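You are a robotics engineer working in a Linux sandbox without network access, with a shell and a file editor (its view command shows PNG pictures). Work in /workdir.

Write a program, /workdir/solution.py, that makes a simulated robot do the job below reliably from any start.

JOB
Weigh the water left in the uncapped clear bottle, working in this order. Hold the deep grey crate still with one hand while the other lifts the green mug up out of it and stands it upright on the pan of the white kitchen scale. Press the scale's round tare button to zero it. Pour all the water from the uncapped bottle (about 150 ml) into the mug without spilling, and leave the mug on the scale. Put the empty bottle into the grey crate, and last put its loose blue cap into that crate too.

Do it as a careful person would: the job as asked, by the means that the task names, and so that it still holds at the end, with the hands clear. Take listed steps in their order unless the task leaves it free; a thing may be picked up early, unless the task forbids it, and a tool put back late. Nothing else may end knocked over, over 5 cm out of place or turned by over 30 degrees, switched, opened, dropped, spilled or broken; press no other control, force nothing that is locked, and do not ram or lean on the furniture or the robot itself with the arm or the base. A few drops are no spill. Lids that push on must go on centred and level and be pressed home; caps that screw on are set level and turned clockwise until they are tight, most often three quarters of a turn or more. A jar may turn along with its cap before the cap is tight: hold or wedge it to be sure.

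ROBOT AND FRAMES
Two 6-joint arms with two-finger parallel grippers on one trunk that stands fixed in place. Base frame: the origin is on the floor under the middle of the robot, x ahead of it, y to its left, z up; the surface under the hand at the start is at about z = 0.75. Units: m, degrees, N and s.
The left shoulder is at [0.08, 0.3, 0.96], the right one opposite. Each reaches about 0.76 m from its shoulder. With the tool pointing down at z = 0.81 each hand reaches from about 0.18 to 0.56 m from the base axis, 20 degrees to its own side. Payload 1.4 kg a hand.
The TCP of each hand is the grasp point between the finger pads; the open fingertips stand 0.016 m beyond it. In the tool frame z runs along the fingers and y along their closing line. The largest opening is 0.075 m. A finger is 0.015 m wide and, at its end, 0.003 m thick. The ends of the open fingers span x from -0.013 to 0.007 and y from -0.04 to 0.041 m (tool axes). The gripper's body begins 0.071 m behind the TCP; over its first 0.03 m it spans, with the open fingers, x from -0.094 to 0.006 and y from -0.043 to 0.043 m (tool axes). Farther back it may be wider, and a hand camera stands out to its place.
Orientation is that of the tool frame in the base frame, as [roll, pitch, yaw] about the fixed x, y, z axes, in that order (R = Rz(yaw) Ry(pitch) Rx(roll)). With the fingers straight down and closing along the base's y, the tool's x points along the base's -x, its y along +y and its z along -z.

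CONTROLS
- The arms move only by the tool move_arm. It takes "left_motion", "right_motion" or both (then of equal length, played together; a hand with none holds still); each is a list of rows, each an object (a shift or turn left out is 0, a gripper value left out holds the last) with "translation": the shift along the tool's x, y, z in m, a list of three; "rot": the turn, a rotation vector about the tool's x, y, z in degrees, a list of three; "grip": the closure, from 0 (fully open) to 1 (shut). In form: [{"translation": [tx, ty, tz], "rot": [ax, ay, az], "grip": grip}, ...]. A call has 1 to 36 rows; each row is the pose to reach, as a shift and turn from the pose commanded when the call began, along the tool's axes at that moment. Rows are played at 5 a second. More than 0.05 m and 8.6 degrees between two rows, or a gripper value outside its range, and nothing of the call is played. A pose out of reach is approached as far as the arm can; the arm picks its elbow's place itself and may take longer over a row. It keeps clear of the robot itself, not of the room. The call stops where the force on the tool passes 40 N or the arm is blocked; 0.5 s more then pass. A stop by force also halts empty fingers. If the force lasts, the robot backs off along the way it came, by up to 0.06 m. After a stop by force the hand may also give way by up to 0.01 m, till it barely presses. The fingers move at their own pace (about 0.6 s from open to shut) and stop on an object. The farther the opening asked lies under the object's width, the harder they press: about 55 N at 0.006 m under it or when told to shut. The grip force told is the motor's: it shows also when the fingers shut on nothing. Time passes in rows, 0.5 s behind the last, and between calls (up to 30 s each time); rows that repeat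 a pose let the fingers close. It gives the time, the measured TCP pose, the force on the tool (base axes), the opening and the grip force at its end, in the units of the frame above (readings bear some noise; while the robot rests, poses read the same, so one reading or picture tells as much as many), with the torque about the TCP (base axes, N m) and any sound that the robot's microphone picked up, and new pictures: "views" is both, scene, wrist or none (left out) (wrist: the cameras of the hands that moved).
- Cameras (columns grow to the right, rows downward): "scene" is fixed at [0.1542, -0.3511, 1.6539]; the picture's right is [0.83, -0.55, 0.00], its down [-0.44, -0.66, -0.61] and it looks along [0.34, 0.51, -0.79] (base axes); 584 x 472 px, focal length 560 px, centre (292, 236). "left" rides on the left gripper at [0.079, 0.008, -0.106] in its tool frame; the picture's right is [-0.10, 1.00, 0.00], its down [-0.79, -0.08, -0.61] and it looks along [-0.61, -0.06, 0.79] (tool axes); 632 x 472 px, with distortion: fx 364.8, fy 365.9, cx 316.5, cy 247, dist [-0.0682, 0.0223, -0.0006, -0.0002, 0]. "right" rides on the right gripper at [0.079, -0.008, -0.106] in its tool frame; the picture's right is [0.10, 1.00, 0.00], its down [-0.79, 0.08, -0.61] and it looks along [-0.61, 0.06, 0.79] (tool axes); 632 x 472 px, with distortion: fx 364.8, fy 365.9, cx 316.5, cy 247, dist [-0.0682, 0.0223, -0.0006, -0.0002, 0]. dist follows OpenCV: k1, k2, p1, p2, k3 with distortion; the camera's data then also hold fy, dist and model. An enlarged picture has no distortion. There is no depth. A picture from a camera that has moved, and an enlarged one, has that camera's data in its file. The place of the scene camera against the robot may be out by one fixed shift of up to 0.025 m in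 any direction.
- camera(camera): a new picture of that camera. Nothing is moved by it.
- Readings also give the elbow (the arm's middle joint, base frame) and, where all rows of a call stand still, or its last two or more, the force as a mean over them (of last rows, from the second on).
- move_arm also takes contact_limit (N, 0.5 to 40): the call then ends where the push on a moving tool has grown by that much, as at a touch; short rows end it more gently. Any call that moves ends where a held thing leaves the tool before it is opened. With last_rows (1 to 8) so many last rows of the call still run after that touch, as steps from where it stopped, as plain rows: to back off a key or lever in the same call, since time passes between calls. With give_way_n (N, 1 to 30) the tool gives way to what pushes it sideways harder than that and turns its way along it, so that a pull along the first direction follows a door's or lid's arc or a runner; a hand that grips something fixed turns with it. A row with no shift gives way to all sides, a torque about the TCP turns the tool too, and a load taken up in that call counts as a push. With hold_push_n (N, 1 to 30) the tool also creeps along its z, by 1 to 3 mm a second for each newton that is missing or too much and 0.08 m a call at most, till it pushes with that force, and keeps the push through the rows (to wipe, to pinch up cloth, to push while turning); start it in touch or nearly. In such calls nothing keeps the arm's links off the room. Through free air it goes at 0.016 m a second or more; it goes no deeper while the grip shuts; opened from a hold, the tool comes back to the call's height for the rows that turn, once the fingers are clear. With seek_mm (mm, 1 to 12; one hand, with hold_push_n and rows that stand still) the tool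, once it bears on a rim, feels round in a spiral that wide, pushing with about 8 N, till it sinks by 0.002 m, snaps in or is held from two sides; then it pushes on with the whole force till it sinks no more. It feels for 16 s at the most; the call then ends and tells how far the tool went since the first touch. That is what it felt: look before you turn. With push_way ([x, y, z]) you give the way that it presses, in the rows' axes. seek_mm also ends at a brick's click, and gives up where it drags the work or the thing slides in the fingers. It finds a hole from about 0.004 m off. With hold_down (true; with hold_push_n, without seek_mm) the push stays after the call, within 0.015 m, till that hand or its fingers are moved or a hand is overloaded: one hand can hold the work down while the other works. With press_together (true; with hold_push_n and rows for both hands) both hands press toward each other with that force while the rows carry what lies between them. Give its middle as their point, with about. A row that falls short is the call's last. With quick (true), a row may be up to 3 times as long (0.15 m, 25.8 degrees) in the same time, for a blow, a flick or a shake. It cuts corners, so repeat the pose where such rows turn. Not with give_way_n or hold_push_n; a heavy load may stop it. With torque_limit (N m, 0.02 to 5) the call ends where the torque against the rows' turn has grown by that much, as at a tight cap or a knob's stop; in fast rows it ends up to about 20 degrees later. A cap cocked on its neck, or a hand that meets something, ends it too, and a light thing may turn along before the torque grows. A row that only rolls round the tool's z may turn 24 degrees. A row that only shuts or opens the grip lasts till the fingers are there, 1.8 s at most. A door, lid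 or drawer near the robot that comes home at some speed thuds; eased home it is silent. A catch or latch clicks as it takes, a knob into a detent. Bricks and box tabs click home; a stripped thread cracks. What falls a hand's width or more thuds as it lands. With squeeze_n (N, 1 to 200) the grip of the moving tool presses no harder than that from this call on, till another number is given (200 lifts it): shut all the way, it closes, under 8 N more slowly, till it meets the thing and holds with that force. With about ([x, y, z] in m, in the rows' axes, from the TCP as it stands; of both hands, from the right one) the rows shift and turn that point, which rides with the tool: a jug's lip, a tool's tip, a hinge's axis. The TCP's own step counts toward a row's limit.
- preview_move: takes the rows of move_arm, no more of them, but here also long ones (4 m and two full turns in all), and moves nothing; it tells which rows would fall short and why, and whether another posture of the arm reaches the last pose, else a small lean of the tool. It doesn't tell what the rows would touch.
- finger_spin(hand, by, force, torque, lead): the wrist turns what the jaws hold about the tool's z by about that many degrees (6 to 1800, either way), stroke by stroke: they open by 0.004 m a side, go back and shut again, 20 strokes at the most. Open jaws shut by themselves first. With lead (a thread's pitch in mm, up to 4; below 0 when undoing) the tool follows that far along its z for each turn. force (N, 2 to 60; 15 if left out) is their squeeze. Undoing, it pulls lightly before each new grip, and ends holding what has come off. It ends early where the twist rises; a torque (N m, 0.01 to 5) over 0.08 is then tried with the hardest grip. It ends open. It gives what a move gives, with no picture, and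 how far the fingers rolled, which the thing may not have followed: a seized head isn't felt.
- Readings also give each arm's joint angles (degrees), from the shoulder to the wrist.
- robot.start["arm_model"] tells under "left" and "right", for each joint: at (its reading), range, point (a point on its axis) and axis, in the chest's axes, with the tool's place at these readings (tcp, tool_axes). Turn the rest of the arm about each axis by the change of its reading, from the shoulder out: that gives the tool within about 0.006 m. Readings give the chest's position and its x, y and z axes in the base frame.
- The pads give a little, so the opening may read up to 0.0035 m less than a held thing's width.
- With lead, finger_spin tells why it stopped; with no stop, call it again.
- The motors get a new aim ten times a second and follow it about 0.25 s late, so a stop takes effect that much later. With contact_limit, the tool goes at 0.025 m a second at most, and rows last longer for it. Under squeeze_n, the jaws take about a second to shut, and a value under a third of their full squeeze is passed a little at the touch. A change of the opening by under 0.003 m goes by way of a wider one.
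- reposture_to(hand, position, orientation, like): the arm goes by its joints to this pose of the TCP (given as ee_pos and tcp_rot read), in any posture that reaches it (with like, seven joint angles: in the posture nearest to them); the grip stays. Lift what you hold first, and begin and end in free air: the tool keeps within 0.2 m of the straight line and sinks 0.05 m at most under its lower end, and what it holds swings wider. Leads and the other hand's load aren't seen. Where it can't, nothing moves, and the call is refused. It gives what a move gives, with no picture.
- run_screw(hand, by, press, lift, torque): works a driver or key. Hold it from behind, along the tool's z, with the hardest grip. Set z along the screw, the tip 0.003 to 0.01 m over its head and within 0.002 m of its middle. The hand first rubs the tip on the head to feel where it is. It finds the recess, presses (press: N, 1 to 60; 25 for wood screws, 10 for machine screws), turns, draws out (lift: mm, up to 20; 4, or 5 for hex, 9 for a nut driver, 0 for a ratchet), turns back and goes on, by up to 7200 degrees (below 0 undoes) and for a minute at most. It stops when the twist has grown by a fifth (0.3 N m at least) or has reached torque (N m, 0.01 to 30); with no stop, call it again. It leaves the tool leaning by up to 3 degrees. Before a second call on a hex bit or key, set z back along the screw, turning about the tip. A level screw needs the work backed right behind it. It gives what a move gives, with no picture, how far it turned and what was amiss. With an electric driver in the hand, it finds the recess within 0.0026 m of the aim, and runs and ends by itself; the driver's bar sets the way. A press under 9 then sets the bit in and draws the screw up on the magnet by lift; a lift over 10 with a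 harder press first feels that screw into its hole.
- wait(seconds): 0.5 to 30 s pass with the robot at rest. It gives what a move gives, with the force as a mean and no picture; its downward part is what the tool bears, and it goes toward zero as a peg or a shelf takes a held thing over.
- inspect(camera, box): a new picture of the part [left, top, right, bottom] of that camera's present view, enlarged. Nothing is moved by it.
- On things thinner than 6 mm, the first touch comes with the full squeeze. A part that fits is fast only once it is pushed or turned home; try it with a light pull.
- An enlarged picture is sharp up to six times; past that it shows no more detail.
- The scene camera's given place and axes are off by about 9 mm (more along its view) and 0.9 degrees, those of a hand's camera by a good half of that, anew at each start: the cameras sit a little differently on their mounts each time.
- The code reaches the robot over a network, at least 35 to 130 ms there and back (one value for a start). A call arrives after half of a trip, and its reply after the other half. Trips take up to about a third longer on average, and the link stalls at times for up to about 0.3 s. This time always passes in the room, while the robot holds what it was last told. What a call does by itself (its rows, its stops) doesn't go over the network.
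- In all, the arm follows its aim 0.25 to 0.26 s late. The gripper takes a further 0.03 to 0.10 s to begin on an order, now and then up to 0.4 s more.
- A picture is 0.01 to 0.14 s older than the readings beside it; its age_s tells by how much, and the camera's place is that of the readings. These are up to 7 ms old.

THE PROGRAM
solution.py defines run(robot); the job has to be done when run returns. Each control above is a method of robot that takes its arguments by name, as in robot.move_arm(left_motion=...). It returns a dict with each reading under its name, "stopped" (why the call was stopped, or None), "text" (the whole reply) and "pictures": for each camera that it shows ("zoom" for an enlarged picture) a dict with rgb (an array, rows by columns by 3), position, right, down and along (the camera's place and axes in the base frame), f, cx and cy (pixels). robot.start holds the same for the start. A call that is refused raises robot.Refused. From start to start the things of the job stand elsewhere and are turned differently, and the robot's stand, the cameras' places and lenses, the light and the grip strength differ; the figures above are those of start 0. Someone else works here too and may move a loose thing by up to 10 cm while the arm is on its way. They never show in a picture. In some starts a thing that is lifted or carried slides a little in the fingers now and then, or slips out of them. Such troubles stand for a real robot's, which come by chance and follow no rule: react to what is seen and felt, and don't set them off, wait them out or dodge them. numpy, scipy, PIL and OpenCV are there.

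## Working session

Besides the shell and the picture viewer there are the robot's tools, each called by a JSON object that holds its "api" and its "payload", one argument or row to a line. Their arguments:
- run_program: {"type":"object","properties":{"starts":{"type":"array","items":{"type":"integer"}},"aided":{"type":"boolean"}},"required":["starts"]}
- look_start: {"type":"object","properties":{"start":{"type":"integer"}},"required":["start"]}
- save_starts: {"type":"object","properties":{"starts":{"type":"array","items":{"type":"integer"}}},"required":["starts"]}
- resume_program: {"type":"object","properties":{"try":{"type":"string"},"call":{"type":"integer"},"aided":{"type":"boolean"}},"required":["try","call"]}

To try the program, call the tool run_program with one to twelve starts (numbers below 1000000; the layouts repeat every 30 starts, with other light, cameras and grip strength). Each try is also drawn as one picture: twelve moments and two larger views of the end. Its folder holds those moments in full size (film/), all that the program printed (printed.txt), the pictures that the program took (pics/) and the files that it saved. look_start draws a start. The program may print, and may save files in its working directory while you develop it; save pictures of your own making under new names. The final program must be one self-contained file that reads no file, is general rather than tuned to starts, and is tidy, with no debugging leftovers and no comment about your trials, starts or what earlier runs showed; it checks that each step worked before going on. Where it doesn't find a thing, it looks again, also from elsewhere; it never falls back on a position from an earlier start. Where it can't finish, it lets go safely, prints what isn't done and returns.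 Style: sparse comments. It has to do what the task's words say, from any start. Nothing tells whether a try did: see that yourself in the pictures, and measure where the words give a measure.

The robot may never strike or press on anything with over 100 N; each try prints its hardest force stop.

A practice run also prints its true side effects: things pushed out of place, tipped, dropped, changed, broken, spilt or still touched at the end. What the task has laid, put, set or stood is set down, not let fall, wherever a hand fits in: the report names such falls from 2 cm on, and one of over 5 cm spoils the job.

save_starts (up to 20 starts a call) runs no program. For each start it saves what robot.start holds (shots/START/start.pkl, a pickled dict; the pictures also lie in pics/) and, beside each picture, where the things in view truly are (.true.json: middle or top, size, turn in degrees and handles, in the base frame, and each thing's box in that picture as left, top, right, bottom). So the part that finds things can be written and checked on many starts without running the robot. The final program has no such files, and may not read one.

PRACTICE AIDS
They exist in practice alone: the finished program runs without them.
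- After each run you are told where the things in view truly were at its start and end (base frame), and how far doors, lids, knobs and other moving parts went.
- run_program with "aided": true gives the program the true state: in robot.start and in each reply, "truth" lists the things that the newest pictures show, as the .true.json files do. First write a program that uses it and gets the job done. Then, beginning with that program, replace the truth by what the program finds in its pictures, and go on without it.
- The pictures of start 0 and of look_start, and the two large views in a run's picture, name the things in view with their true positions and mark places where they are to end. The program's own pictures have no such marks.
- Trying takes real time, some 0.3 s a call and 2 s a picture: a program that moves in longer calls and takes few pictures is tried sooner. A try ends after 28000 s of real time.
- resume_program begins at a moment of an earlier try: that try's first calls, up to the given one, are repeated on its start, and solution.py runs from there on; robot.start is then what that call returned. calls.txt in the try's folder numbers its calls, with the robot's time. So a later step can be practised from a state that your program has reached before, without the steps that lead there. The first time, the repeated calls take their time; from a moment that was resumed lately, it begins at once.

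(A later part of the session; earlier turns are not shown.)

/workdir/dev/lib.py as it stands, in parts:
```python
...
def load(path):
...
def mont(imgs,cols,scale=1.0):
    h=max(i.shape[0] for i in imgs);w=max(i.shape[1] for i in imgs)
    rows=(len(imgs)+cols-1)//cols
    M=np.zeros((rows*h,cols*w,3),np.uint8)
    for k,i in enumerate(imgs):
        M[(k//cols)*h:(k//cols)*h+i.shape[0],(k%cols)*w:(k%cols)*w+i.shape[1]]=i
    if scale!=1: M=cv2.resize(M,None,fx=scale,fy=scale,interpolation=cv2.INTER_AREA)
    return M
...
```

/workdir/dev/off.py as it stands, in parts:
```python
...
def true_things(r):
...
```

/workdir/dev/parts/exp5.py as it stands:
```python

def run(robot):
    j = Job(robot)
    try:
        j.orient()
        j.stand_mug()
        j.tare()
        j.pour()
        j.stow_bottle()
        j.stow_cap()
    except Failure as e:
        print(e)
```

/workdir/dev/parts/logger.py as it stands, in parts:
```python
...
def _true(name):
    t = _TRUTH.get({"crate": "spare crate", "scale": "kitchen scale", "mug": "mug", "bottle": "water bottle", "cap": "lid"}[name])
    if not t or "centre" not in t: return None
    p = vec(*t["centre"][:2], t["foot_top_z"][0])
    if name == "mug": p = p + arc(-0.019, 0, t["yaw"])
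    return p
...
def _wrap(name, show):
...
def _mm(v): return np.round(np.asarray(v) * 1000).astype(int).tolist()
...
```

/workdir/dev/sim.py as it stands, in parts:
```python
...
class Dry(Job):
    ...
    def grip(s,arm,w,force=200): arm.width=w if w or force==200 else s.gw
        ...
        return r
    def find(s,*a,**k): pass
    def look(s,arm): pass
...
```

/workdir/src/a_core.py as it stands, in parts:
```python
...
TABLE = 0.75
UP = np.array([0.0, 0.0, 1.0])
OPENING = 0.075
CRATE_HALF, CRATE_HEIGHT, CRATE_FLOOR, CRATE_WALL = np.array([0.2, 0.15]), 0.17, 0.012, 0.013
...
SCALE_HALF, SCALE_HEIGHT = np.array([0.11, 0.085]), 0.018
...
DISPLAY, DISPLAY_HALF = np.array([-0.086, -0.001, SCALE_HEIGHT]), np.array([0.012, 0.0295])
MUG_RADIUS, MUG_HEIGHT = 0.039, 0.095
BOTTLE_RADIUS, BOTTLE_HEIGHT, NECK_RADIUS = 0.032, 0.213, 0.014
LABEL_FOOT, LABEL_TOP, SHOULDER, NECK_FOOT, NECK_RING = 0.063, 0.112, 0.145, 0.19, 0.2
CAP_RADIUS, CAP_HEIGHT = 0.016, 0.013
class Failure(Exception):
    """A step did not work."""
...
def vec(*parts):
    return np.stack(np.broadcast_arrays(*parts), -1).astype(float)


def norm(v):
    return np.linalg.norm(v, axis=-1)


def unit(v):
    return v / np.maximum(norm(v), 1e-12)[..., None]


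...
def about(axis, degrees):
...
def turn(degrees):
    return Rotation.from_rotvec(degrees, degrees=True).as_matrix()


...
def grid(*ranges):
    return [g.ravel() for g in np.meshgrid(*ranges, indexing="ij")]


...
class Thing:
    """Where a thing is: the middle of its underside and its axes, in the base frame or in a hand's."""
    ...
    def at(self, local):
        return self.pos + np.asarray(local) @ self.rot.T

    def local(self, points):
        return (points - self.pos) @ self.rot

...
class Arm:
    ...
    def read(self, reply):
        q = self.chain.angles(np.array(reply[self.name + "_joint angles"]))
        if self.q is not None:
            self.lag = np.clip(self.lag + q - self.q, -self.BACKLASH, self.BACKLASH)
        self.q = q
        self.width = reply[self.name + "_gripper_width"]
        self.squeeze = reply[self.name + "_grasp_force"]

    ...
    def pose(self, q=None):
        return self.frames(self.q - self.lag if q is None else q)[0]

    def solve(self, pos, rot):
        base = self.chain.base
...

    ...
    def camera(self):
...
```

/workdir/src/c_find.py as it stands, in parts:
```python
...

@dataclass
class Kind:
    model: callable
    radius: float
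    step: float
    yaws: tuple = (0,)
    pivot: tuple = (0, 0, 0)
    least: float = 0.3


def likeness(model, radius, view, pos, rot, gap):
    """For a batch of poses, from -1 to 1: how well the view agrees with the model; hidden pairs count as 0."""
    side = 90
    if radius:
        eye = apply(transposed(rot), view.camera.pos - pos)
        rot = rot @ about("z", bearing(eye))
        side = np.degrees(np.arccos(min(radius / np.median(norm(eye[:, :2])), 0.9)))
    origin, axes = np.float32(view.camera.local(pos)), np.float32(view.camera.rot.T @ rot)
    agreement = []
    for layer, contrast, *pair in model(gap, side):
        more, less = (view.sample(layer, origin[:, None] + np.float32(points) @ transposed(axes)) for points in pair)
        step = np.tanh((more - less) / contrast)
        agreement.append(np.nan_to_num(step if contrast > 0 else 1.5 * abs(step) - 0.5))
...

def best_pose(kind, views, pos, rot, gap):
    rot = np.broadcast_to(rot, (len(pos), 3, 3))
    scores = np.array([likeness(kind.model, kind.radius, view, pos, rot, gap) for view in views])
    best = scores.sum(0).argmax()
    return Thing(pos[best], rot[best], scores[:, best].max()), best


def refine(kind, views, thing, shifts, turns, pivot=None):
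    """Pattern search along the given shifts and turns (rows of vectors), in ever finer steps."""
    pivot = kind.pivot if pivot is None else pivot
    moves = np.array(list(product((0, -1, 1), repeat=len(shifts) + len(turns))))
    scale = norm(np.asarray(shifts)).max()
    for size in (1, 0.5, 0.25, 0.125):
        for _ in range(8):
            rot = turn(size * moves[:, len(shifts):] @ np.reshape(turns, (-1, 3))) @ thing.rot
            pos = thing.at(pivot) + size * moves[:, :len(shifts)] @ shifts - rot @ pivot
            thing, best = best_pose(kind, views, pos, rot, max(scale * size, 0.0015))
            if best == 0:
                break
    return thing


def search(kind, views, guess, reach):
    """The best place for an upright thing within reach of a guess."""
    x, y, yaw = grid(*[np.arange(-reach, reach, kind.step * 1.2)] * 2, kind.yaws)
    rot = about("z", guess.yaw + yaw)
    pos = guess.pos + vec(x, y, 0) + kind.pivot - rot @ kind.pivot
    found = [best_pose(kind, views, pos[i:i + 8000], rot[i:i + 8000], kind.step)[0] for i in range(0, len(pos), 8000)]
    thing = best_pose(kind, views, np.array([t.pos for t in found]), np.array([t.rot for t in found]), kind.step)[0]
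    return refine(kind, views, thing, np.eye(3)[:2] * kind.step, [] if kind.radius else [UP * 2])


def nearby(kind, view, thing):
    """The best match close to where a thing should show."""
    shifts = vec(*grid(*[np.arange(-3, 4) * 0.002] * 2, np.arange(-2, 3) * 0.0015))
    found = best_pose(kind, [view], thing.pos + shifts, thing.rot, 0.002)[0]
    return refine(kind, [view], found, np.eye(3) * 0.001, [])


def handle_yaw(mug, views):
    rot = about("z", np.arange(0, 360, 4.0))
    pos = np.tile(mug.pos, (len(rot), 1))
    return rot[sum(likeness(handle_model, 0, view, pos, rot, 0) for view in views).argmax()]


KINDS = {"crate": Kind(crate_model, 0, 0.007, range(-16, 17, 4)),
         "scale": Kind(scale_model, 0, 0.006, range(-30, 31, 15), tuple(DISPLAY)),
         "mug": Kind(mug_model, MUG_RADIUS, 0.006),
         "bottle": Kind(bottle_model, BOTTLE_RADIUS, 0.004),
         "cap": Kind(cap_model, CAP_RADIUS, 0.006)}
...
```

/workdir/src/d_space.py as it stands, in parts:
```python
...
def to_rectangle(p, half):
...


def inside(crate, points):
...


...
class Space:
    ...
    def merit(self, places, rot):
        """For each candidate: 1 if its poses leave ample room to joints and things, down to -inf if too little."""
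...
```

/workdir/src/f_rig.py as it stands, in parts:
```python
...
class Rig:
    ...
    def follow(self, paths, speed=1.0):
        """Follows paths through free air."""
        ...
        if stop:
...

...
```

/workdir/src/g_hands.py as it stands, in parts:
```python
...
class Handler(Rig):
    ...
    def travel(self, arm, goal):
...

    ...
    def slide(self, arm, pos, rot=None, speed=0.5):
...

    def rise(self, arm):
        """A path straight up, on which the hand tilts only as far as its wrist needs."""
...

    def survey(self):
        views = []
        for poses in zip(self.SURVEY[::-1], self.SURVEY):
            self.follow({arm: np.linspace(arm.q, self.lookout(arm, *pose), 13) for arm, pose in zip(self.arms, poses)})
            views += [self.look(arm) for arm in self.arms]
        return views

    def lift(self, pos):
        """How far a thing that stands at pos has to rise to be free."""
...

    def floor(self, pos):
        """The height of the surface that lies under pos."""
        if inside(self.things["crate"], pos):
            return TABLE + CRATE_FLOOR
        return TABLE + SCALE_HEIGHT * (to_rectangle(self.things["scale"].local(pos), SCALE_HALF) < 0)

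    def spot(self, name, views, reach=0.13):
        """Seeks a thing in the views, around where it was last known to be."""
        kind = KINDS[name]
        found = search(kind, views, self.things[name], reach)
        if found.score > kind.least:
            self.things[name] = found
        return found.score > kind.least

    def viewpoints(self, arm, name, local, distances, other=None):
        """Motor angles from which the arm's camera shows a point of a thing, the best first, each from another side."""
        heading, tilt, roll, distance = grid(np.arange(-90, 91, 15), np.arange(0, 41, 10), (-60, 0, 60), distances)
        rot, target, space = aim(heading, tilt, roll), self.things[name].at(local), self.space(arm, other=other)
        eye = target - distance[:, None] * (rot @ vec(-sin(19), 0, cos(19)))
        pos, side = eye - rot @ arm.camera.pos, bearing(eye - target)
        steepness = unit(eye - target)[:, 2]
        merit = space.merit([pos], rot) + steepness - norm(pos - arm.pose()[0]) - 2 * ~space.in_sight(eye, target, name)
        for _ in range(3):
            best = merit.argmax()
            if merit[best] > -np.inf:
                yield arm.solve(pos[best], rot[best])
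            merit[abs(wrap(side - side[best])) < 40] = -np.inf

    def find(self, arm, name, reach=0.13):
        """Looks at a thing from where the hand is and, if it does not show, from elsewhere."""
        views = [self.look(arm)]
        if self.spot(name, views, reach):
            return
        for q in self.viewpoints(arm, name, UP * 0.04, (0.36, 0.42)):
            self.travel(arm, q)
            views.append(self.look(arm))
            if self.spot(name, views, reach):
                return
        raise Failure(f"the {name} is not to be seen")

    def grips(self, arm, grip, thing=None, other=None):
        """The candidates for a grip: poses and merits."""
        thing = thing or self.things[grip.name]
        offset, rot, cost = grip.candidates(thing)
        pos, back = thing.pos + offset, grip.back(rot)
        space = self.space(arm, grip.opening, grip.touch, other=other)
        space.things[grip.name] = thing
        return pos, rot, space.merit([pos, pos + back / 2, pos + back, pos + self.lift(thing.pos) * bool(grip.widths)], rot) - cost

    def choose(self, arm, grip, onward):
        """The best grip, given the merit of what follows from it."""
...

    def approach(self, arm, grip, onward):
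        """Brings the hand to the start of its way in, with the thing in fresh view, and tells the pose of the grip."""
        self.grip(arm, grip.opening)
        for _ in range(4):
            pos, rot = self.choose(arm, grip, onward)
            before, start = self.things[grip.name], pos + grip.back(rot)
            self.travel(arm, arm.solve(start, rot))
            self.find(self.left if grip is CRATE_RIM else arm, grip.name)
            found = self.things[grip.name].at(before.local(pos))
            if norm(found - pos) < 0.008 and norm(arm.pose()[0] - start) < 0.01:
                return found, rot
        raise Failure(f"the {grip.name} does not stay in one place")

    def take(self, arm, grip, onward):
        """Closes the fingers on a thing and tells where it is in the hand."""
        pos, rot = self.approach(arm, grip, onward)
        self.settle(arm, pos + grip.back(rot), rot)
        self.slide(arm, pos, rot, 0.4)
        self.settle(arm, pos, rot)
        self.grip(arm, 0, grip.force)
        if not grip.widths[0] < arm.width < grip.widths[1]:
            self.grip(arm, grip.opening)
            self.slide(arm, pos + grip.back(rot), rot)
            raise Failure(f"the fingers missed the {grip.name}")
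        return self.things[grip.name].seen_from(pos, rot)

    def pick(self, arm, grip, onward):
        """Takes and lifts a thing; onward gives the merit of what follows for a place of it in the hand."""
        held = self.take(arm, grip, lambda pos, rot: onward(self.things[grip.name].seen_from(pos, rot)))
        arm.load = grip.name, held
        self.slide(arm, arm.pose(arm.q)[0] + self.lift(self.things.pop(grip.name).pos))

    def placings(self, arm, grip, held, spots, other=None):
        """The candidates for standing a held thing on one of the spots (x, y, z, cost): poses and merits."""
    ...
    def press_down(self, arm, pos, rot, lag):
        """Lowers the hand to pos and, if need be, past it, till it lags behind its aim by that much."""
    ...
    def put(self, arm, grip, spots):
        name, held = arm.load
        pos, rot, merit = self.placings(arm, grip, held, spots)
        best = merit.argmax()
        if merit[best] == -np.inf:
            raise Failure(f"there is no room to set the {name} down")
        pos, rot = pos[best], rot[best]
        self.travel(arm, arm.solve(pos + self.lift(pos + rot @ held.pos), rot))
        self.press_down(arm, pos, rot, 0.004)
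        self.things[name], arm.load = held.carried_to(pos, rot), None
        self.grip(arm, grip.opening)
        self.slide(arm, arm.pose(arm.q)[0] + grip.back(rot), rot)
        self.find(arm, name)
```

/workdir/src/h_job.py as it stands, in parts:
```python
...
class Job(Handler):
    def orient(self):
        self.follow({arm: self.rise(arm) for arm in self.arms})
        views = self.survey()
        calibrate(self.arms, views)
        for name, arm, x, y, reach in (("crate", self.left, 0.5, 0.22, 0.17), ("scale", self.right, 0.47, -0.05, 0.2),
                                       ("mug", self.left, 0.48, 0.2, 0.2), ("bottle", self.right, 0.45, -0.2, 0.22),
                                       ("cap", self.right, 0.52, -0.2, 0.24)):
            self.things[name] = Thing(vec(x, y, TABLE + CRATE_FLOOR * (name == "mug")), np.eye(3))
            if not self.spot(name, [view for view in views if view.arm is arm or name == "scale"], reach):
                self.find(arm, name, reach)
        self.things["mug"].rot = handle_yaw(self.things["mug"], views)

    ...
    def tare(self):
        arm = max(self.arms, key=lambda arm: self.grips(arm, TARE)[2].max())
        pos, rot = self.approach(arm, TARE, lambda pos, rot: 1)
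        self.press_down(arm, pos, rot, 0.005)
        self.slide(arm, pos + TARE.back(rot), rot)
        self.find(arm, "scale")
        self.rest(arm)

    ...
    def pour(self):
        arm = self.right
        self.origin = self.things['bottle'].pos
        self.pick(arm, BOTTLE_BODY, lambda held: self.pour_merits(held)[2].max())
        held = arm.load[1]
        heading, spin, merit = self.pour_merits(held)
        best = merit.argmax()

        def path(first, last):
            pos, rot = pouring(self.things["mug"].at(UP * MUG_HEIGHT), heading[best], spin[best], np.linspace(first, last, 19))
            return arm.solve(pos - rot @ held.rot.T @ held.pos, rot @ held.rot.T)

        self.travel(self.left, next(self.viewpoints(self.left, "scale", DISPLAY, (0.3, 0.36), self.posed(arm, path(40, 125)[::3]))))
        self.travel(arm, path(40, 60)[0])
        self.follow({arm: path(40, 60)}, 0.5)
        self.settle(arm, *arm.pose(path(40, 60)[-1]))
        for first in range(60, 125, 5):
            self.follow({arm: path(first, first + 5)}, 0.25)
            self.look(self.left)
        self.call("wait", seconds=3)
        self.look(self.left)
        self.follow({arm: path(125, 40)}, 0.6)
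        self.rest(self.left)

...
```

```bash
cd /workdir && python - <<'EOF'
p='/workdir/src/c_find.py'; s=open(p).read()
a=s.index("def best_pose("); b=s.index("def handle_yaw(")
s=s[:a]+'''def best_pose(kind, views, pos, rot, gap):
    """The best of a batch of poses, scored by the view that agrees second best, and its index."""
    rot = np.broadcast_to(rot, (len(pos), 3, 3))
    scores = np.array([likeness(kind.model, kind.radius, view, pos, rot, gap) for view in views])
    best = scores.sum(0).argmax()
    return Thing(pos[best], rot[best], np.sort(scores[:, best])[-2:][0]), best


def refine(kind, views, thing, shifts, turns=(), pivot=None):
    """Pattern search along the given shifts and turns (rows of vectors), in ever finer steps."""
    pivot = kind.pivot if pivot is None else pivot
    moves = np.array(list(product((0, -1, 1), repeat=len(shifts) + len(turns))))
    for size in (1, 0.5, 0.25, 0.125):
        for _ in range(8):
            rot = turn(size * moves[:, len(shifts):] @ np.reshape(turns, (-1, 3))) @ thing.rot
            pos = thing.at(pivot) + size * moves[:, :len(shifts)] @ shifts - rot @ pivot
            thing, best = best_pose(kind, views, pos, rot, max(norm(shifts[0]) * size, 0.0015))
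            if best == 0:
                break
    return thing


def search(kind, views, guess, reach, floor):
    """The best place for an upright thing within reach of a guess; floor gives the height of what it stands on."""
    x, y, yaw = grid(*[np.arange(-reach, reach, kind.step * 1.2)] * 2, kind.yaws)
    rot = about("z", guess.yaw + yaw)
    pos = guess.pos + vec(x, y, 0) + kind.pivot - rot @ kind.pivot
    pos[:, 2] = floor(pos)
    found = [best_pose(kind, views, pos[i:i + 8000], rot[i:i + 8000], kind.step)[0] for i in range(0, len(pos), 8000)]
    thing = best_pose(kind, views, np.array([t.pos for t in found]), np.array([t.rot for t in found]), kind.step)[0]
    return refine(kind, views, thing, np.eye(3)[:2] * kind.step, [] if kind.radius else [UP * 2])


def nearby(kind, view, thing):
    """The best match close to where a thing should show, across the line of sight."""
    sight = unit(thing.at(kind.pivot) - view.camera.pos)
    sideways = unit(np.cross(sight, UP))
    shifts = np.array([sideways, np.cross(sight, sideways)]) * 0.002
    found = best_pose(kind, [view], thing.pos + vec(*grid(*[np.arange(-4, 5)] * 2)) @ shifts, thing.rot, 0.002)[0]
    return refine(kind, [view], found, shifts)


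'''+s[b:]
a=s.index("KINDS = ")
s=s[:a]+'''KINDS = {"crate": Kind(crate_model, 0, 0.007, 0.3, (0, 0, 0), range(-16, 17, 4)),
         "scale": Kind(scale_model, 0, 0.006, 0.35, DISPLAY, range(-30, 31, 15)),
         "mug": Kind(mug_model, MUG_RADIUS, 0.006, 0.33, UP * 0.07),
         "bottle": Kind(bottle_model, BOTTLE_RADIUS, 0.004, 0.35, UP * 0.1),
         "cap": Kind(cap_model, CAP_RADIUS, 0.006, 0.45, UP * 0.007)}
LABEL = Kind(label_model, BOTTLE_RADIUS, 0.004, 0.55, UP * 0.1)
NECK = Kind(neck_model, NECK_RADIUS, 0.004, 0.65, UP * NECK_RING)
'''
s=s.replace('''    yaws: tuple = (0,)
    pivot: tuple = (0, 0, 0)
    least: float = 0.3
''','''    least: float
    pivot: np.ndarray
    yaws: tuple = (0,)
''').replace("0.3, (0, 0, 0), range","0.3, np.zeros(3), range")
open(p,'w').write(s)

p='/workdir/src/e_grips.py'; s=open(p).read()
a=s.index("@dataclass\nclass Grip:")
s=s[:a]+'''@dataclass
class Grip:
    name: str
    candidates: callable
    close_up: Kind
    opening: float
    force: float = 0
    widths: tuple = ()
    touch: tuple = ()

    def back(self, rot):
        """The way out of the grip."""
        return np.broadcast_to(UP * 0.055, rot.shape[:-1]) if self.name == "crate" else rot[..., 2] * -0.075


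CRATE_RIM = Grip("crate", crate_rim, None, 0.05, 25, (0.003, 0.025))
MUG_RIM = Grip("mug", mug_rim, KINDS["mug"], 0.04, 40, (0.002, 0.02), ("mug",))
TARE = Grip("scale", tare_button, KINDS["scale"], 0.0, touch=("scale", "floor"))
BOTTLE_BODY = Grip("bottle", bottle_body, LABEL, OPENING, 30, (0.055, 0.068), ("bottle",))
BOTTLE_NECK = Grip("bottle", bottle_neck, NECK, 0.06, 25, (0.02, 0.036), ("bottle",))
CAP_SIDES = Grip("cap", cap_sides, KINDS["cap"], 0.056, 20, (0.024, 0.035), ("cap", "floor"))
'''
open(p,'w').write(s)

p='/workdir/src/g_hands.py'; s=open(p).read()
a=s.index("    def floor("); b=s.index("    def viewpoints(")
s=s[:a]+'''    def floor(self, pos):
        """The height of the surface that a small thing stands on at pos."""
        on_scale = to_rectangle(self.things["scale"].local(pos), SCALE_HALF) < 0
        return TABLE + SCALE_HEIGHT * on_scale + CRATE_FLOOR * inside(self.things["crate"], pos)

    def spot(self, name, views, reach):
        """Seeks a thing in the views, around where it was last known to be."""
        kind = KINDS[name]
        found = search(kind, views, self.things[name], reach, self.floor if kind.radius else lambda pos: TABLE)
        if found.score > kind.least:
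            self.things[name] = found
        return found.score > kind.least

    def confirm(self, arm, grip):
        """Whether the hand's camera shows a thing close to where it should be."""
        found = nearby(grip.close_up, self.look(arm), self.things[grip.name])
        if found.score > grip.close_up.least:
            self.things[grip.name] = found
        return found.score > grip.close_up.least

'''+s[b:]
s=s.replace("def viewpoints(self, arm, name, local, distances, other=None):","def viewpoints(self, arm, name, distances, other=None):")
s=s.replace("self.things[name].at(local), self.space","self.things[name].at(KINDS[name].pivot), self.space")
s=s.replace("shows a point of a thing,","shows a thing,").replace("for _ in range(3):\n            best = merit.argmax()","for _ in range(4):\n            best = merit.argmax()")
a=s.index("    def find("); b=s.index("    def grips(")
s=s[:a]+'''    def find(self, arm, name, reach=0.13):
        """Looks at a thing from above, from ever other sides, till two views agree on it."""
        if arm.pose()[0][2] < TABLE + 0.25:
            self.follow({arm: self.rise(arm)}, 0.7)
        views = []
        for q in self.viewpoints(arm, name, (0.36, 0.42)):
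            self.travel(arm, q)
            views.append(self.look(arm))
            if len(views) > 1 and self.spot(name, views, reach):
                return
        raise Failure(f"the {name} is not to be seen")

'''+s[b:]
a=s.index("    def approach("); b=s.index("    def take(")
s=s[:a]+'''    def approach(self, arm, grip, onward):
        """Brings the hand to the start of its way in, with the thing in fresh view, and tells the pose of the grip."""
        self.grip(arm, grip.opening)
        steady = False
        for _ in range(4):
            pos, rot = self.choose(arm, grip, onward)
            before = self.things[grip.name].pos
            self.travel(arm, arm.solve(pos + grip.back(rot), rot))
            if not grip.close_up or self.confirm(arm, grip) or steady:
                return pos + self.things[grip.name].pos - before, rot
            self.find(arm, grip.name)
            steady = norm(self.things[grip.name].pos - before) < 0.006
        raise Failure(f"the {grip.name} does not stay in one place")

'''+s[b:]
s=s.replace("        self.find(arm, name)\n","        if not self.confirm(arm, grip):\n            self.find(arm, name)\n")
s=s.replace("""        self.slide(arm, arm.pose(arm.q)[0] + self.lift(self.things.pop(grip.name).pos))
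""","""        self.slide(arm, arm.pose(arm.q)[0] + self.lift(self.things.pop(grip.name).pos))
        self.look(arm)
""").replace("        self.press_down(arm, pos, rot, 0.004)\n","        self.look(arm)\n        self.press_down(arm, pos, rot, 0.004)\n")
open(p,'w').write(s)

p='/workdir/src/h_job.py'; s=open(p).read()
s=s.replace('''Thing(vec(x, y, TABLE + CRATE_FLOOR * (name == "mug")), np.eye(3))''','Thing(vec(x, y, TABLE), np.eye(3))')
s=s.replace('"scale", DISPLAY, (0.3','"scale", (0.3').replace('''        self.find(arm, "scale")\n''','        self.look(arm)\n')
open(p,'w').write(s)

p='/workdir/dev/sim.py'; s=open(p).read()
s=s.replace("    def find(s,","    def confirm(s,*a): return True\n    def find(s,")
open(p,'w').write(s)
EOF
cat >> dev/parts/logger.py <<'EOF'
_wrap("confirm", lambda s, r, arm, grip: f"{grip.name} {bool(r)} s{s.things[grip.name].score:.2f}" + (f" err{_mm(s.things[grip.name].pos - _true(grip.name))}" if _true(grip.name) is not None else ""))
def _save(self, tag):
    d = {k: v for k, v in self.__dict__.items() if k not in ("robot", "reply")}
    import io
    class P(_pickle.Pickler):
        def reducer_override(self, o):
            if isinstance(o, type) and o.__name__ in ("Arm", "Chain", "Thing"): return eval, (o.__name__,)
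            if type(o).__name__ in ("Arm", "Chain", "Thing"): return dict, ({"_cls": type(o).__name__, **o.__dict__},)
            return NotImplemented
    with open(f"state_{tag}_{self.robot._n}.pkl", "wb") as f: P(f).dump(d)
def _restore(robot, path):
    memo = {}
    def back(o):
        if isinstance(o, dict) and "_cls" in o:
            if id(o) not in memo:
                memo[id(o)] = x = object.__new__(globals()[o["_cls"]]); x.__dict__.update({k: back(v) for k, v in o.items() if k != "_cls"})
            return memo[id(o)]
        if isinstance(o, dict): return {k: back(v) for k, v in o.items()}
        if isinstance(o, (list, tuple)): return type(o)(back(v) for v in o)
        return o
    j = object.__new__(Job); j.__dict__.update(back(_pickle.load(open(path, "rb")))); j.robot = robot
    return j
for _n in ("orient", "stand_mug", "tare", "pour", "stow_bottle"): _wrap(_n, lambda s, *a, _n=_n, **k: _save(s, _n))
EOF
cat > dev/t9.py <<'EOF'
from dev.off import *
for run in sorted(glob.glob('runs/006_*')):
    L,arms,V=survey(run);T=true_things(L[0][2]);o=[]
    j=object.__new__(Job);j.arms=j.left,j.right=arms;j.things={}
    for name, arm, x, y, reach in (("crate", j.left, 0.5, 0.22, 0.17), ("scale", j.right, 0.47, -0.05, 0.2),("mug", j.left, 0.48, 0.2, 0.2), ("bottle", j.right, 0.45, -0.2, 0.22),("cap", j.right, 0.52, -0.2, 0.24)):
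        j.things[name]=Thing(vec(x,y,TABLE),np.eye(3));t=time.time()
        ok=j.spot(name,[v for v in V if v.arm is arm or name=='scale'],reach);th=j.things[name];e=(th.pos-T[name].pos)*1000
        o.append(f"{name} {e[0]:4.1f} {e[1]:4.1f} s{th.score:.2f} {time.time()-t:.0f}s")
    print(run[14:].ljust(2),'|'.join(o))
EOF
python -m dev.t9; python -m dev.t12 | cut -c1-110;  python -m dev.sim stand_mug,tare,pour,stow_bottle,stow_cap 0 | cut -c 1-100; dev/build.sh dev/parts/exp5.py
```

```text
0  crate -1.9 -4.1 s0.39 1s|scale -0.4 -0.1 s0.67 1s|mug -1.6 -0.7 s0.60 0s|bottle  1.3 -0.0 s0.67 0s|cap -1.0  0.4 s0.84 0s
10 crate -1.5 -3.2 s0.38 1s|scale -0.8 -0.5 s0.66 1s|mug -0.5 -0.2 s0.63 0s|bottle -0.3 -0.9 s0.71 0s|cap -2.9 -1.1 s0.76 0s
12 crate -0.5 -3.1 s0.43 1s|scale -0.1 -0.5 s0.71 1s|mug  0.2 -1.0 s0.67 0s|bottle  1.3 -0.2 s0.75 0s|cap -0.7 -0.4 s0.87 0s
15 crate -2.7 -3.6 s0.41 1s|scale -1.9  0.2 s0.70 1s|mug -1.6 -1.1 s0.60 0s|bottle -0.5  0.4 s0.73 0s|cap -3.0  0.7 s0.82 0s
17 crate -0.6 -2.3 s0.35 1s|scale -0.8 -2.1 s0.58 1s|mug  0.3  0.5 s0.64 0s|bottle -0.7 -2.5 s0.67 0s|cap -4.1 -1.9 s0.73 0s
18 crate -1.6 -2.6 s0.38 1s|scale  0.7 -0.9 s0.65 1s|mug -0.3 -0.6 s0.58 0s|bottle  2.4 -1.8 s0.48 0s|cap  0.8 -0.8 s0.82 0s
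3  crate -1.0 -2.7 s0.44 1s|scale -0.4  0.7 s0.63 1s|mug -0.1 -0.6 s0.67 0s|bottle -0.0  0.2 s0.66 0s|cap -1.0  1.5 s0.79 0s
6  crate  0.4 -4.0 s0.37 1s|scale  0.3 -0.6 s0.63 1s|mug  0.6 -1.5 s0.61 0s|bottle -0.5 -0.6 s0.69 0s|cap  1.2 -1.2 s0.76 0s
7  crate -0.1 -3.6 s0.39 1s|scale  1.1  1.0 s0.65 1s|mug -0.1 -0.6 s0.60 0s|bottle  1.7  0.8 s0.69 0s|cap  2.7  1.2 s0.78 0s
8  crate  1.0 -2.6 s0.37 1s|scale  0.7 -0.5 s0.59 1s|mug -0.3 -0.6 s0.60 0s|bottle -0.1 -0.5 s0.51 0s|cap  2.3 -0.8 s0.80 0s
start0 78 label_model [-1.6  0.6  1. ] cam [-0.9  1.7 -0.5] 0.81 false [0.28 0.29 0.3 ] 0.02s
start0 78 neck_model [-2.1  0.7  0.4] cam [-0.3  2.2 -0.6] 0.96 false [0.28 0.29 0.31] 0.00s
start0 82 label_model [-2.3  1.   0.7] cam [-0.7  2.5 -0.5] 0.79 false [0.28 0.3  0.31] 0.01s
start0 82 neck_model [-2.5  0.6  0.8] cam [-0.6  2.4 -0.9] 0.97 false [0.31 0.31 0.39] 0.00s
start0 86 label_model [-2.1  0.9  1. ] cam [-0.9  2.2 -0.5] 0.80 false [0.23 0.25 0.25] 0.01s
start0 86 neck_model [-2.2  0.6  0.6] cam [-0.5  2.2 -0.7] 0.97 false [0.29 0.3  0.31] 0.00s
start0 92 label_model [-1.9  0.7  1.2] cam [-1.1  2.  -0.6] 0.78 false [0.27 0.28 0.29] 0.01s
start0 92 neck_model [-2.4  0.9  0.4] cam [-0.3  2.5 -0.5] 0.96 false [0.34 0.37 0.6 ] 0.00s
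start0 40 mug_model [-1.6 -0.8 -0.2] cam [ 0.7 -1.6 -0.1] 0.57 false [0.21 0.21 0.22] 0.01s
start0 57 mug_model [ 0.5 -2.1  0.7] cam [-0.4 -2.2 -0.5] 0.32 false [0.13 0.13 0.15] 0.01s
start0 64 scale_model [-1.1  0.6 -0.2] cam [-0.2  1.2 -0.3] 0.54 false [0.27 0.28 0.28] 0.01s
start0 34 crate_model [-1.5 -2.4  0.6] cam [-1.4 -2.6  0. ] 0.32 false [0.22 0.22 0.26] 0.01s
start6 91 label_model [-0.9  0.9  1.7] cam [-1.6  1.2 -0.7] 0.88 false [0.33 0.33 0.33] 0.01s
start6 91 neck_model [-1.9  0.8  1.7] cam [-1.3  1.7 -1.6] 0.95 false [0.39 0.51 0.86] 0.00s
start6 45 mug_model [-0.2 -0.9  0.8] cam [-0.8 -0.9 -0.5] 0.57 false [0.23 0.25 0.35] 0.01s
start6 66 mug_model [ 0.6 -2.9  1.4] cam [-1.2 -3.  -0.6] 0.41 false [0.12 0.12 0.15] 0.01s
start6 73 scale_model [-0.7 -1.3  0. ] cam [-0.8 -1.3  0. ] 0.46 false [0.21 0.21 0.39] 0.01s
start6 75 scale_model [-0.2 -0.4  0. ] cam [-0.3 -0.4  0. ] 0.51 false [0.2  0.21 0.22] 0.01s
start6 34 crate_model [ 0.9 -2.6  2.6] cam [-3.7 -0.4 -0.9] 0.35 false [0.22 0.23 0.25] 0.01s
0 [0.51 0.28] 12s rows989 r:crate_rim h0 t65 [-0.11 -0.14  0.16] m0.7 1s | l:mug_rim h-30 t30 [0.02 
1286 solution.py
```

{"api": "run_program", "payload": {
  "starts": [0],
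  "aided": true
}}

```text
start 0: the program ran to its end; ended at 437 s after 248 calls; force stops 0; side effects: none; picture: runs/010_start0/film.png
truly, at the start (base frame, m): spare crate middle [0.51, 0.28, 0.835], turned 0.0 degrees; mug middle [0.462, 0.25, 0.809], turned 180.0 degrees; kitchen scale pan top [0.498, -0.01, 0.768], turned -90.0 degrees; kitchen scale tare button middle [0.394, -0.065, 0.769], slid to -0.0 (shut 0.0, open 0.002); water bottle middle [0.4, -0.154, 0.856], turned 150.0 degrees; lid middle [0.61, -0.13, 0.756], turned -90.0 degrees; kitchen scale middle [0.48, -0.01, 0.759], turned -90.0 degrees
truly, at the end (base frame, m): spare crate middle [0.51, 0.28, 0.835], turned 0.0 degrees; mug middle [0.475, -0.01, 0.815], turned -126.0 degrees; kitchen scale pan top [0.498, -0.01, 0.768], turned -90.0 degrees; kitchen scale tare button middle [0.394, -0.065, 0.769], slid to -0.0 (shut 0.0, open 0.002); water bottle middle [0.377, 0.195, 0.868], turned 171.0 degrees; spare crate top [0.51, 0.28, 0.762], turned 0.0 degrees; lid middle [0.557, 0.259, 0.768], turned -51.0 degrees
truly, parts that move: kitchen scale tare button slides from 0 (shut) to 2 (open) mm: -0 at the start, -0 to 2 on the way, -0 at the end
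```

```bash
cd /workdir; tail -n +6 runs/010_start0/trace.txt; ls runs/010_start0
```

```text
32 choose right crate_rim h0 t65 [-113, -144, 161]
44 take w10.4 f24.4
45 choose left mug_rim h-40 t25 [22, 27, 83]
47 confirm mug True s0.57 err[-2, 0, 0]
54 take w6.1 f48.0
67 press_down h10 t25 off[1, -1, 6] cmd[0, 0, 0] F[0.5, 0.2, -0.6]
70 confirm mug False s0.57 err[-7, 3, 0]
76 spot mug True [486, 4, 768] s0.43 n2 err[-1, -1, 0]
81 choose right tare_button h53 t30 [-91, -52, 37]
83 confirm scale True s0.57 err[-1, 1, 0]
95 press_down h53 t30 off[0, 0, -2] cmd[0, 0, -9] F[-1.6, -2.1, 5.5]
99 choose right bottle_body h60 t75 [1, 2, 105]
101 confirm bottle True s0.79 err[-1, 1, 1]
108 take w60.3 f25.2
157 press_down h60 t75 off[1, 0, 2] cmd[0, 0, -3] F[-0.4, 0.9, 4.4]
160 confirm bottle True s0.81 err[-1, -1, 0]
161 choose right bottle_neck h50 t65 [-3, -3, 206]
163 confirm bottle True s1.00 err[0, -2, 1]
175 take w23.7 f25.0
185 press_down h70 t65 off[1, 1, 7] cmd[0, 0, 0] F[-0.7, 0.0, 2.1]
188 confirm bottle True s1.00 err[-2, -3, 3]
189 choose right cap_sides h70 t40 [-4, -10, 18]
191 confirm cap True s0.95 err[-2, 1, -2]
200 take w30.9 f16.5
213 press_down h70 t40 off[2, 1, -1] cmd[0, 0, -6] F[-1.6, -1.1, 5.2]
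216 confirm cap True s0.95 err[-1, -1, 1]
218 choose left cap_sides h-70 t25 [-2, 6, 19]
220 confirm cap True s0.89 err[-1, -1, 2]
228 take w30.7 f16.5
244 press_down h-30 t25 off[2, 0, 0] cmd[0, 0, -6] F[-0.4, 1.0, 3.5]
247 confirm cap True s0.77 err[-3, 2, 3]
calls.txt
film
film.png
log.pkl
pics
printed.txt
solution.py
state_orient_31.pkl
state_pour_148.pkl
state_stand_mug_80.pkl
state_stow_bottle_188.pkl
state_tare_98.pkl
trace.txt
```

```bash
cd /workdir && ls -l --time-style=full-iso runs/010_start0/ runs/009_start0 runs/009_start6 | cut -c 30-; ls -l --time-style=full-iso runs/010_start0/pics | cut -c 30- | sed -n '2p;20p;60p;100p'; for r in runs/006_*; do stat -c '%y %n' $r/film.png; done | sort; python - <<'EOF'
from dev.lib import *
L=load('runs/010_start0');I=[]
for i,(n,k,r) in enumerate(L):
    if 108<=i<=160:
        for c,p in (r.get('pictures') or {}).items(): I.append(lab(p['rgb'],f"{i} {c}"))
cv2.imwrite('pics/m.png',mont(I,5,.48));print(len(I))
EOF
```

```text
1748 1970-01-01 00:00:00.000000000 +0000 calls.txt
4096 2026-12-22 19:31:46.936047445 +0000 film
8470 1970-01-01 00:00:00.000000000 +0000 film.png
2544 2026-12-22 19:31:10.972045928 +0000 log.pkl
4096 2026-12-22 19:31:10.953407753 +0000 pics
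  38 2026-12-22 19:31:11.008045929 +0000 printed.txt
7127 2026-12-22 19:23:39.061191814 +0000 solution.py
1652 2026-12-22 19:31:11.008045929 +0000 trace.txt
 423 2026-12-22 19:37:19.597960828 +0000 x.pkl



1953 1970-01-01 00:00:00.000000000 +0000 calls.txt
4096 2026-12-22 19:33:14.560051141 +0000 film
5015 1970-01-01 00:00:00.000000000 +0000 film.png
1577 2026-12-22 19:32:29.264049230 +0000 log.pkl
4096 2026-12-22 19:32:29.249285494 +0000 pics
  38 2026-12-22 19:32:29.288049231 +0000 printed.txt
7127 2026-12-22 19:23:38.968026863 +0000 solution.py
1673 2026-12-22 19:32:29.288049231 +0000 trace.txt
 423 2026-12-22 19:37:22.984425990 +0000 x.pkl



4920 1970-01-01 00:00:00.000000000 +0000 calls.txt
4096 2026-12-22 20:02:02.088124005 +0000 film
4534 1970-01-01 00:00:00.000000000 +0000 film.png
5416 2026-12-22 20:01:05.645100495 +0000 log.pkl
4096 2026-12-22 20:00:58.755006797 +0000 pics
   0 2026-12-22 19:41:06.412270618 +0000 printed.txt
0943 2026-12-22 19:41:05.874257383 +0000 solution.py
4665 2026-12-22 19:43:07.435709260 +0000 state_orient_31.pkl
4729 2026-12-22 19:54:24.159381340 +0000 state_pour_148.pkl
4665 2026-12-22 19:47:19.004791096 +0000 state_stand_mug_80.pkl
4728 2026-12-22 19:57:12.460812099 +0000 state_stow_bottle_188.pkl
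4665 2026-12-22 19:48:19.744408791 +0000 state_tare_98.pkl
1674 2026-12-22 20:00:58.784121335 +0000 trace.txt
79 1970-01-01 00:00:00.000000000 +0000 000_left.json
80 1970-01-01 00:00:00.000000000 +0000 015_left.json
81 1970-01-01 00:00:00.000000000 +0000 105_right.json
77 1970-01-01 00:00:00.000000000 +0000 195_right.json
1970-01-01 00:00:00.000000000 +0000 runs/006_start0/film.png
1970-01-01 00:00:00.000000000 +0000 runs/006_start10/film.png
1970-01-01 00:00:00.000000000 +0000 runs/006_start12/film.png
1970-01-01 00:00:00.000000000 +0000 runs/006_start15/film.png
1970-01-01 00:00:00.000000000 +0000 runs/006_start17/film.png
1970-01-01 00:00:00.000000000 +0000 runs/006_start18/film.png
1970-01-01 00:00:00.000000000 +0000 runs/006_start3/film.png
1970-01-01 00:00:00.000000000 +0000 runs/006_start6/film.png
1970-01-01 00:00:00.000000000 +0000 runs/006_start7/film.png
1970-01-01 00:00:00.000000000 +0000 runs/006_start8/film.png
17
```

View /workdir/pics/m.png

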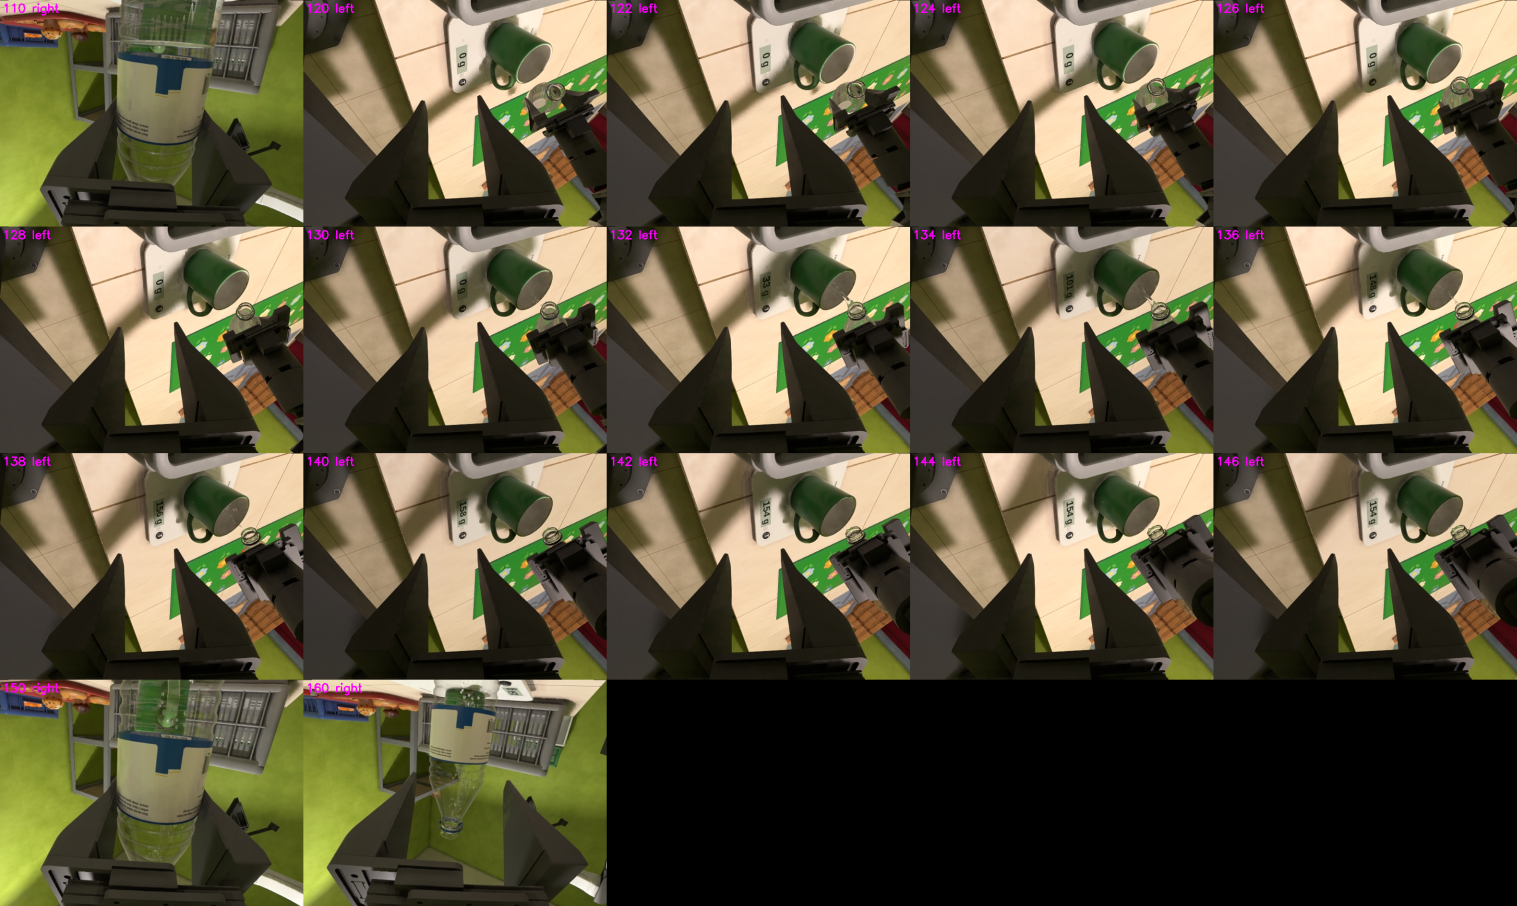

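View /workdir/runs/010_start0/film.png

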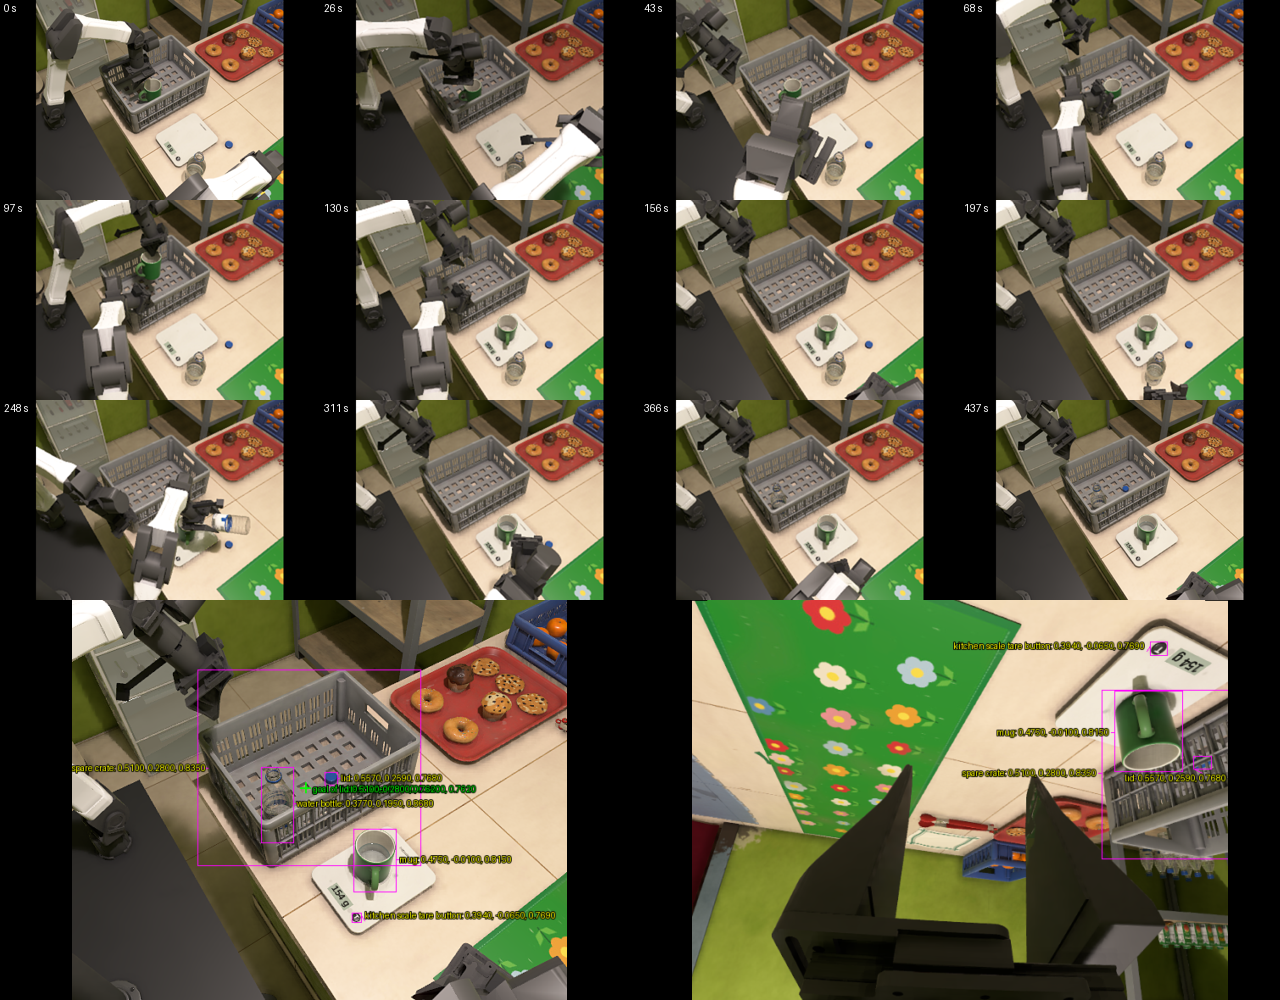

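```bash
cd /workdir && python - <<'EOF'
from dev.lib import *
L=load('runs/010_start0');I=[]
for i,(n,k,r) in enumerate(L):
    if i in list(range(55,71))+list(range(161,249)):
        for c,p in (r.get('pictures') or {}).items(): I.append(lab(p['rgb'],f"{i} {c}"))
cv2.imwrite('pics/m.png',mont(I,4,.55));print(len(I))
print(L[110][2]['truth'])
print(set(k for n,_,r in L for k in r))
EOF
python -c "import cv2,PIL;print(cv2.__version__,PIL.__version__)"; fc-list | head -5; find / -name "*.ttf" 2>/dev/null | head
```

```text
15
[{'name': 'spare crate', 'centre': [0.51, 0.28, 0.835], 'size': [0.4, 0.3, 0.17], 'yaw': 0.0, 'tilt': 0, 'foot_top_z': [0.75, 0.92], 'handles': [[0.315, 0.279, 0.905], [0.705, 0.28, 0.905]]}, {'name': 'mug', 'centre': [0.475, -0.01, 0.815], 'size': [0.116, 0.078, 0.095], 'yaw': -126.0, 'tilt': 0, 'foot_top_z': [0.768, 0.863], 'handles': [[0.443, -0.053, 0.823]]}, {'name': 'kitchen scale pan', 'top': [0.498, -0.01, 0.768], 'size': [0.146, 0.14], 'yaw': -90.0}, {'name': 'kitchen scale tare button', 'centre': [0.394, -0.065, 0.769], 'handles': [[0.394, -0.065, 0.771]], 'moves': 'slides', 'axis': [0.0, 0.0, -1.0], 'now': -0.0, 'shut_open': [0.0, 0.002]}, {'name': 'water bottle', 'centre': [0.393, -0.154, 0.897], 'size': [0.064, 0.064, 0.213], 'yaw': 149.0, 'tilt': 2, 'foot_top_z': [0.789, 1.005]}, {'name': 'spare crate', 'top': [0.51, 0.28, 0.762], 'size': [0.362, 0.262], 'yaw': 0.0}, {'name': 'lid', 'centre': [0.61, -0.13, 0.756], 'size': [0.032, 0.032, 0.013], 'yaw': -90.0, 'tilt': 0, 'foot_top_z': [0.75, 0.763]}, {'name': 'kitchen scale', 'centre': [0.48, -0.01, 0.759], 'size': [0.17, 0.22, 0.018], 'yaw': -90.0, 'tilt': 0, 'foot_top_z': [0.75, 0.768]}]
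{"right joints allow a turn about the tool's z of", 'left_mean force', 'left_gripper_width', 'right_tcp_rot', 't', 'left_joint angles', 'right_ee_pos', 'left_moment', 'left_elbow', 'stopped', 'chest axes', 'right_moment', 'heard', 'right_joint angles', 'chest position', 'right_grasp_force', 'text', 'pictures', 'left_grasp_force', 'left_ee_pos', 'left_tcp_rot', 'left_ft_force', 'right_ft_force', 'right_elbow', 'arm_model', 'right_mean force', 'right_gripper_width', 'truth', 'taken', "left joints allow a turn about the tool's z of"}
4.12.0 12.3.0
```

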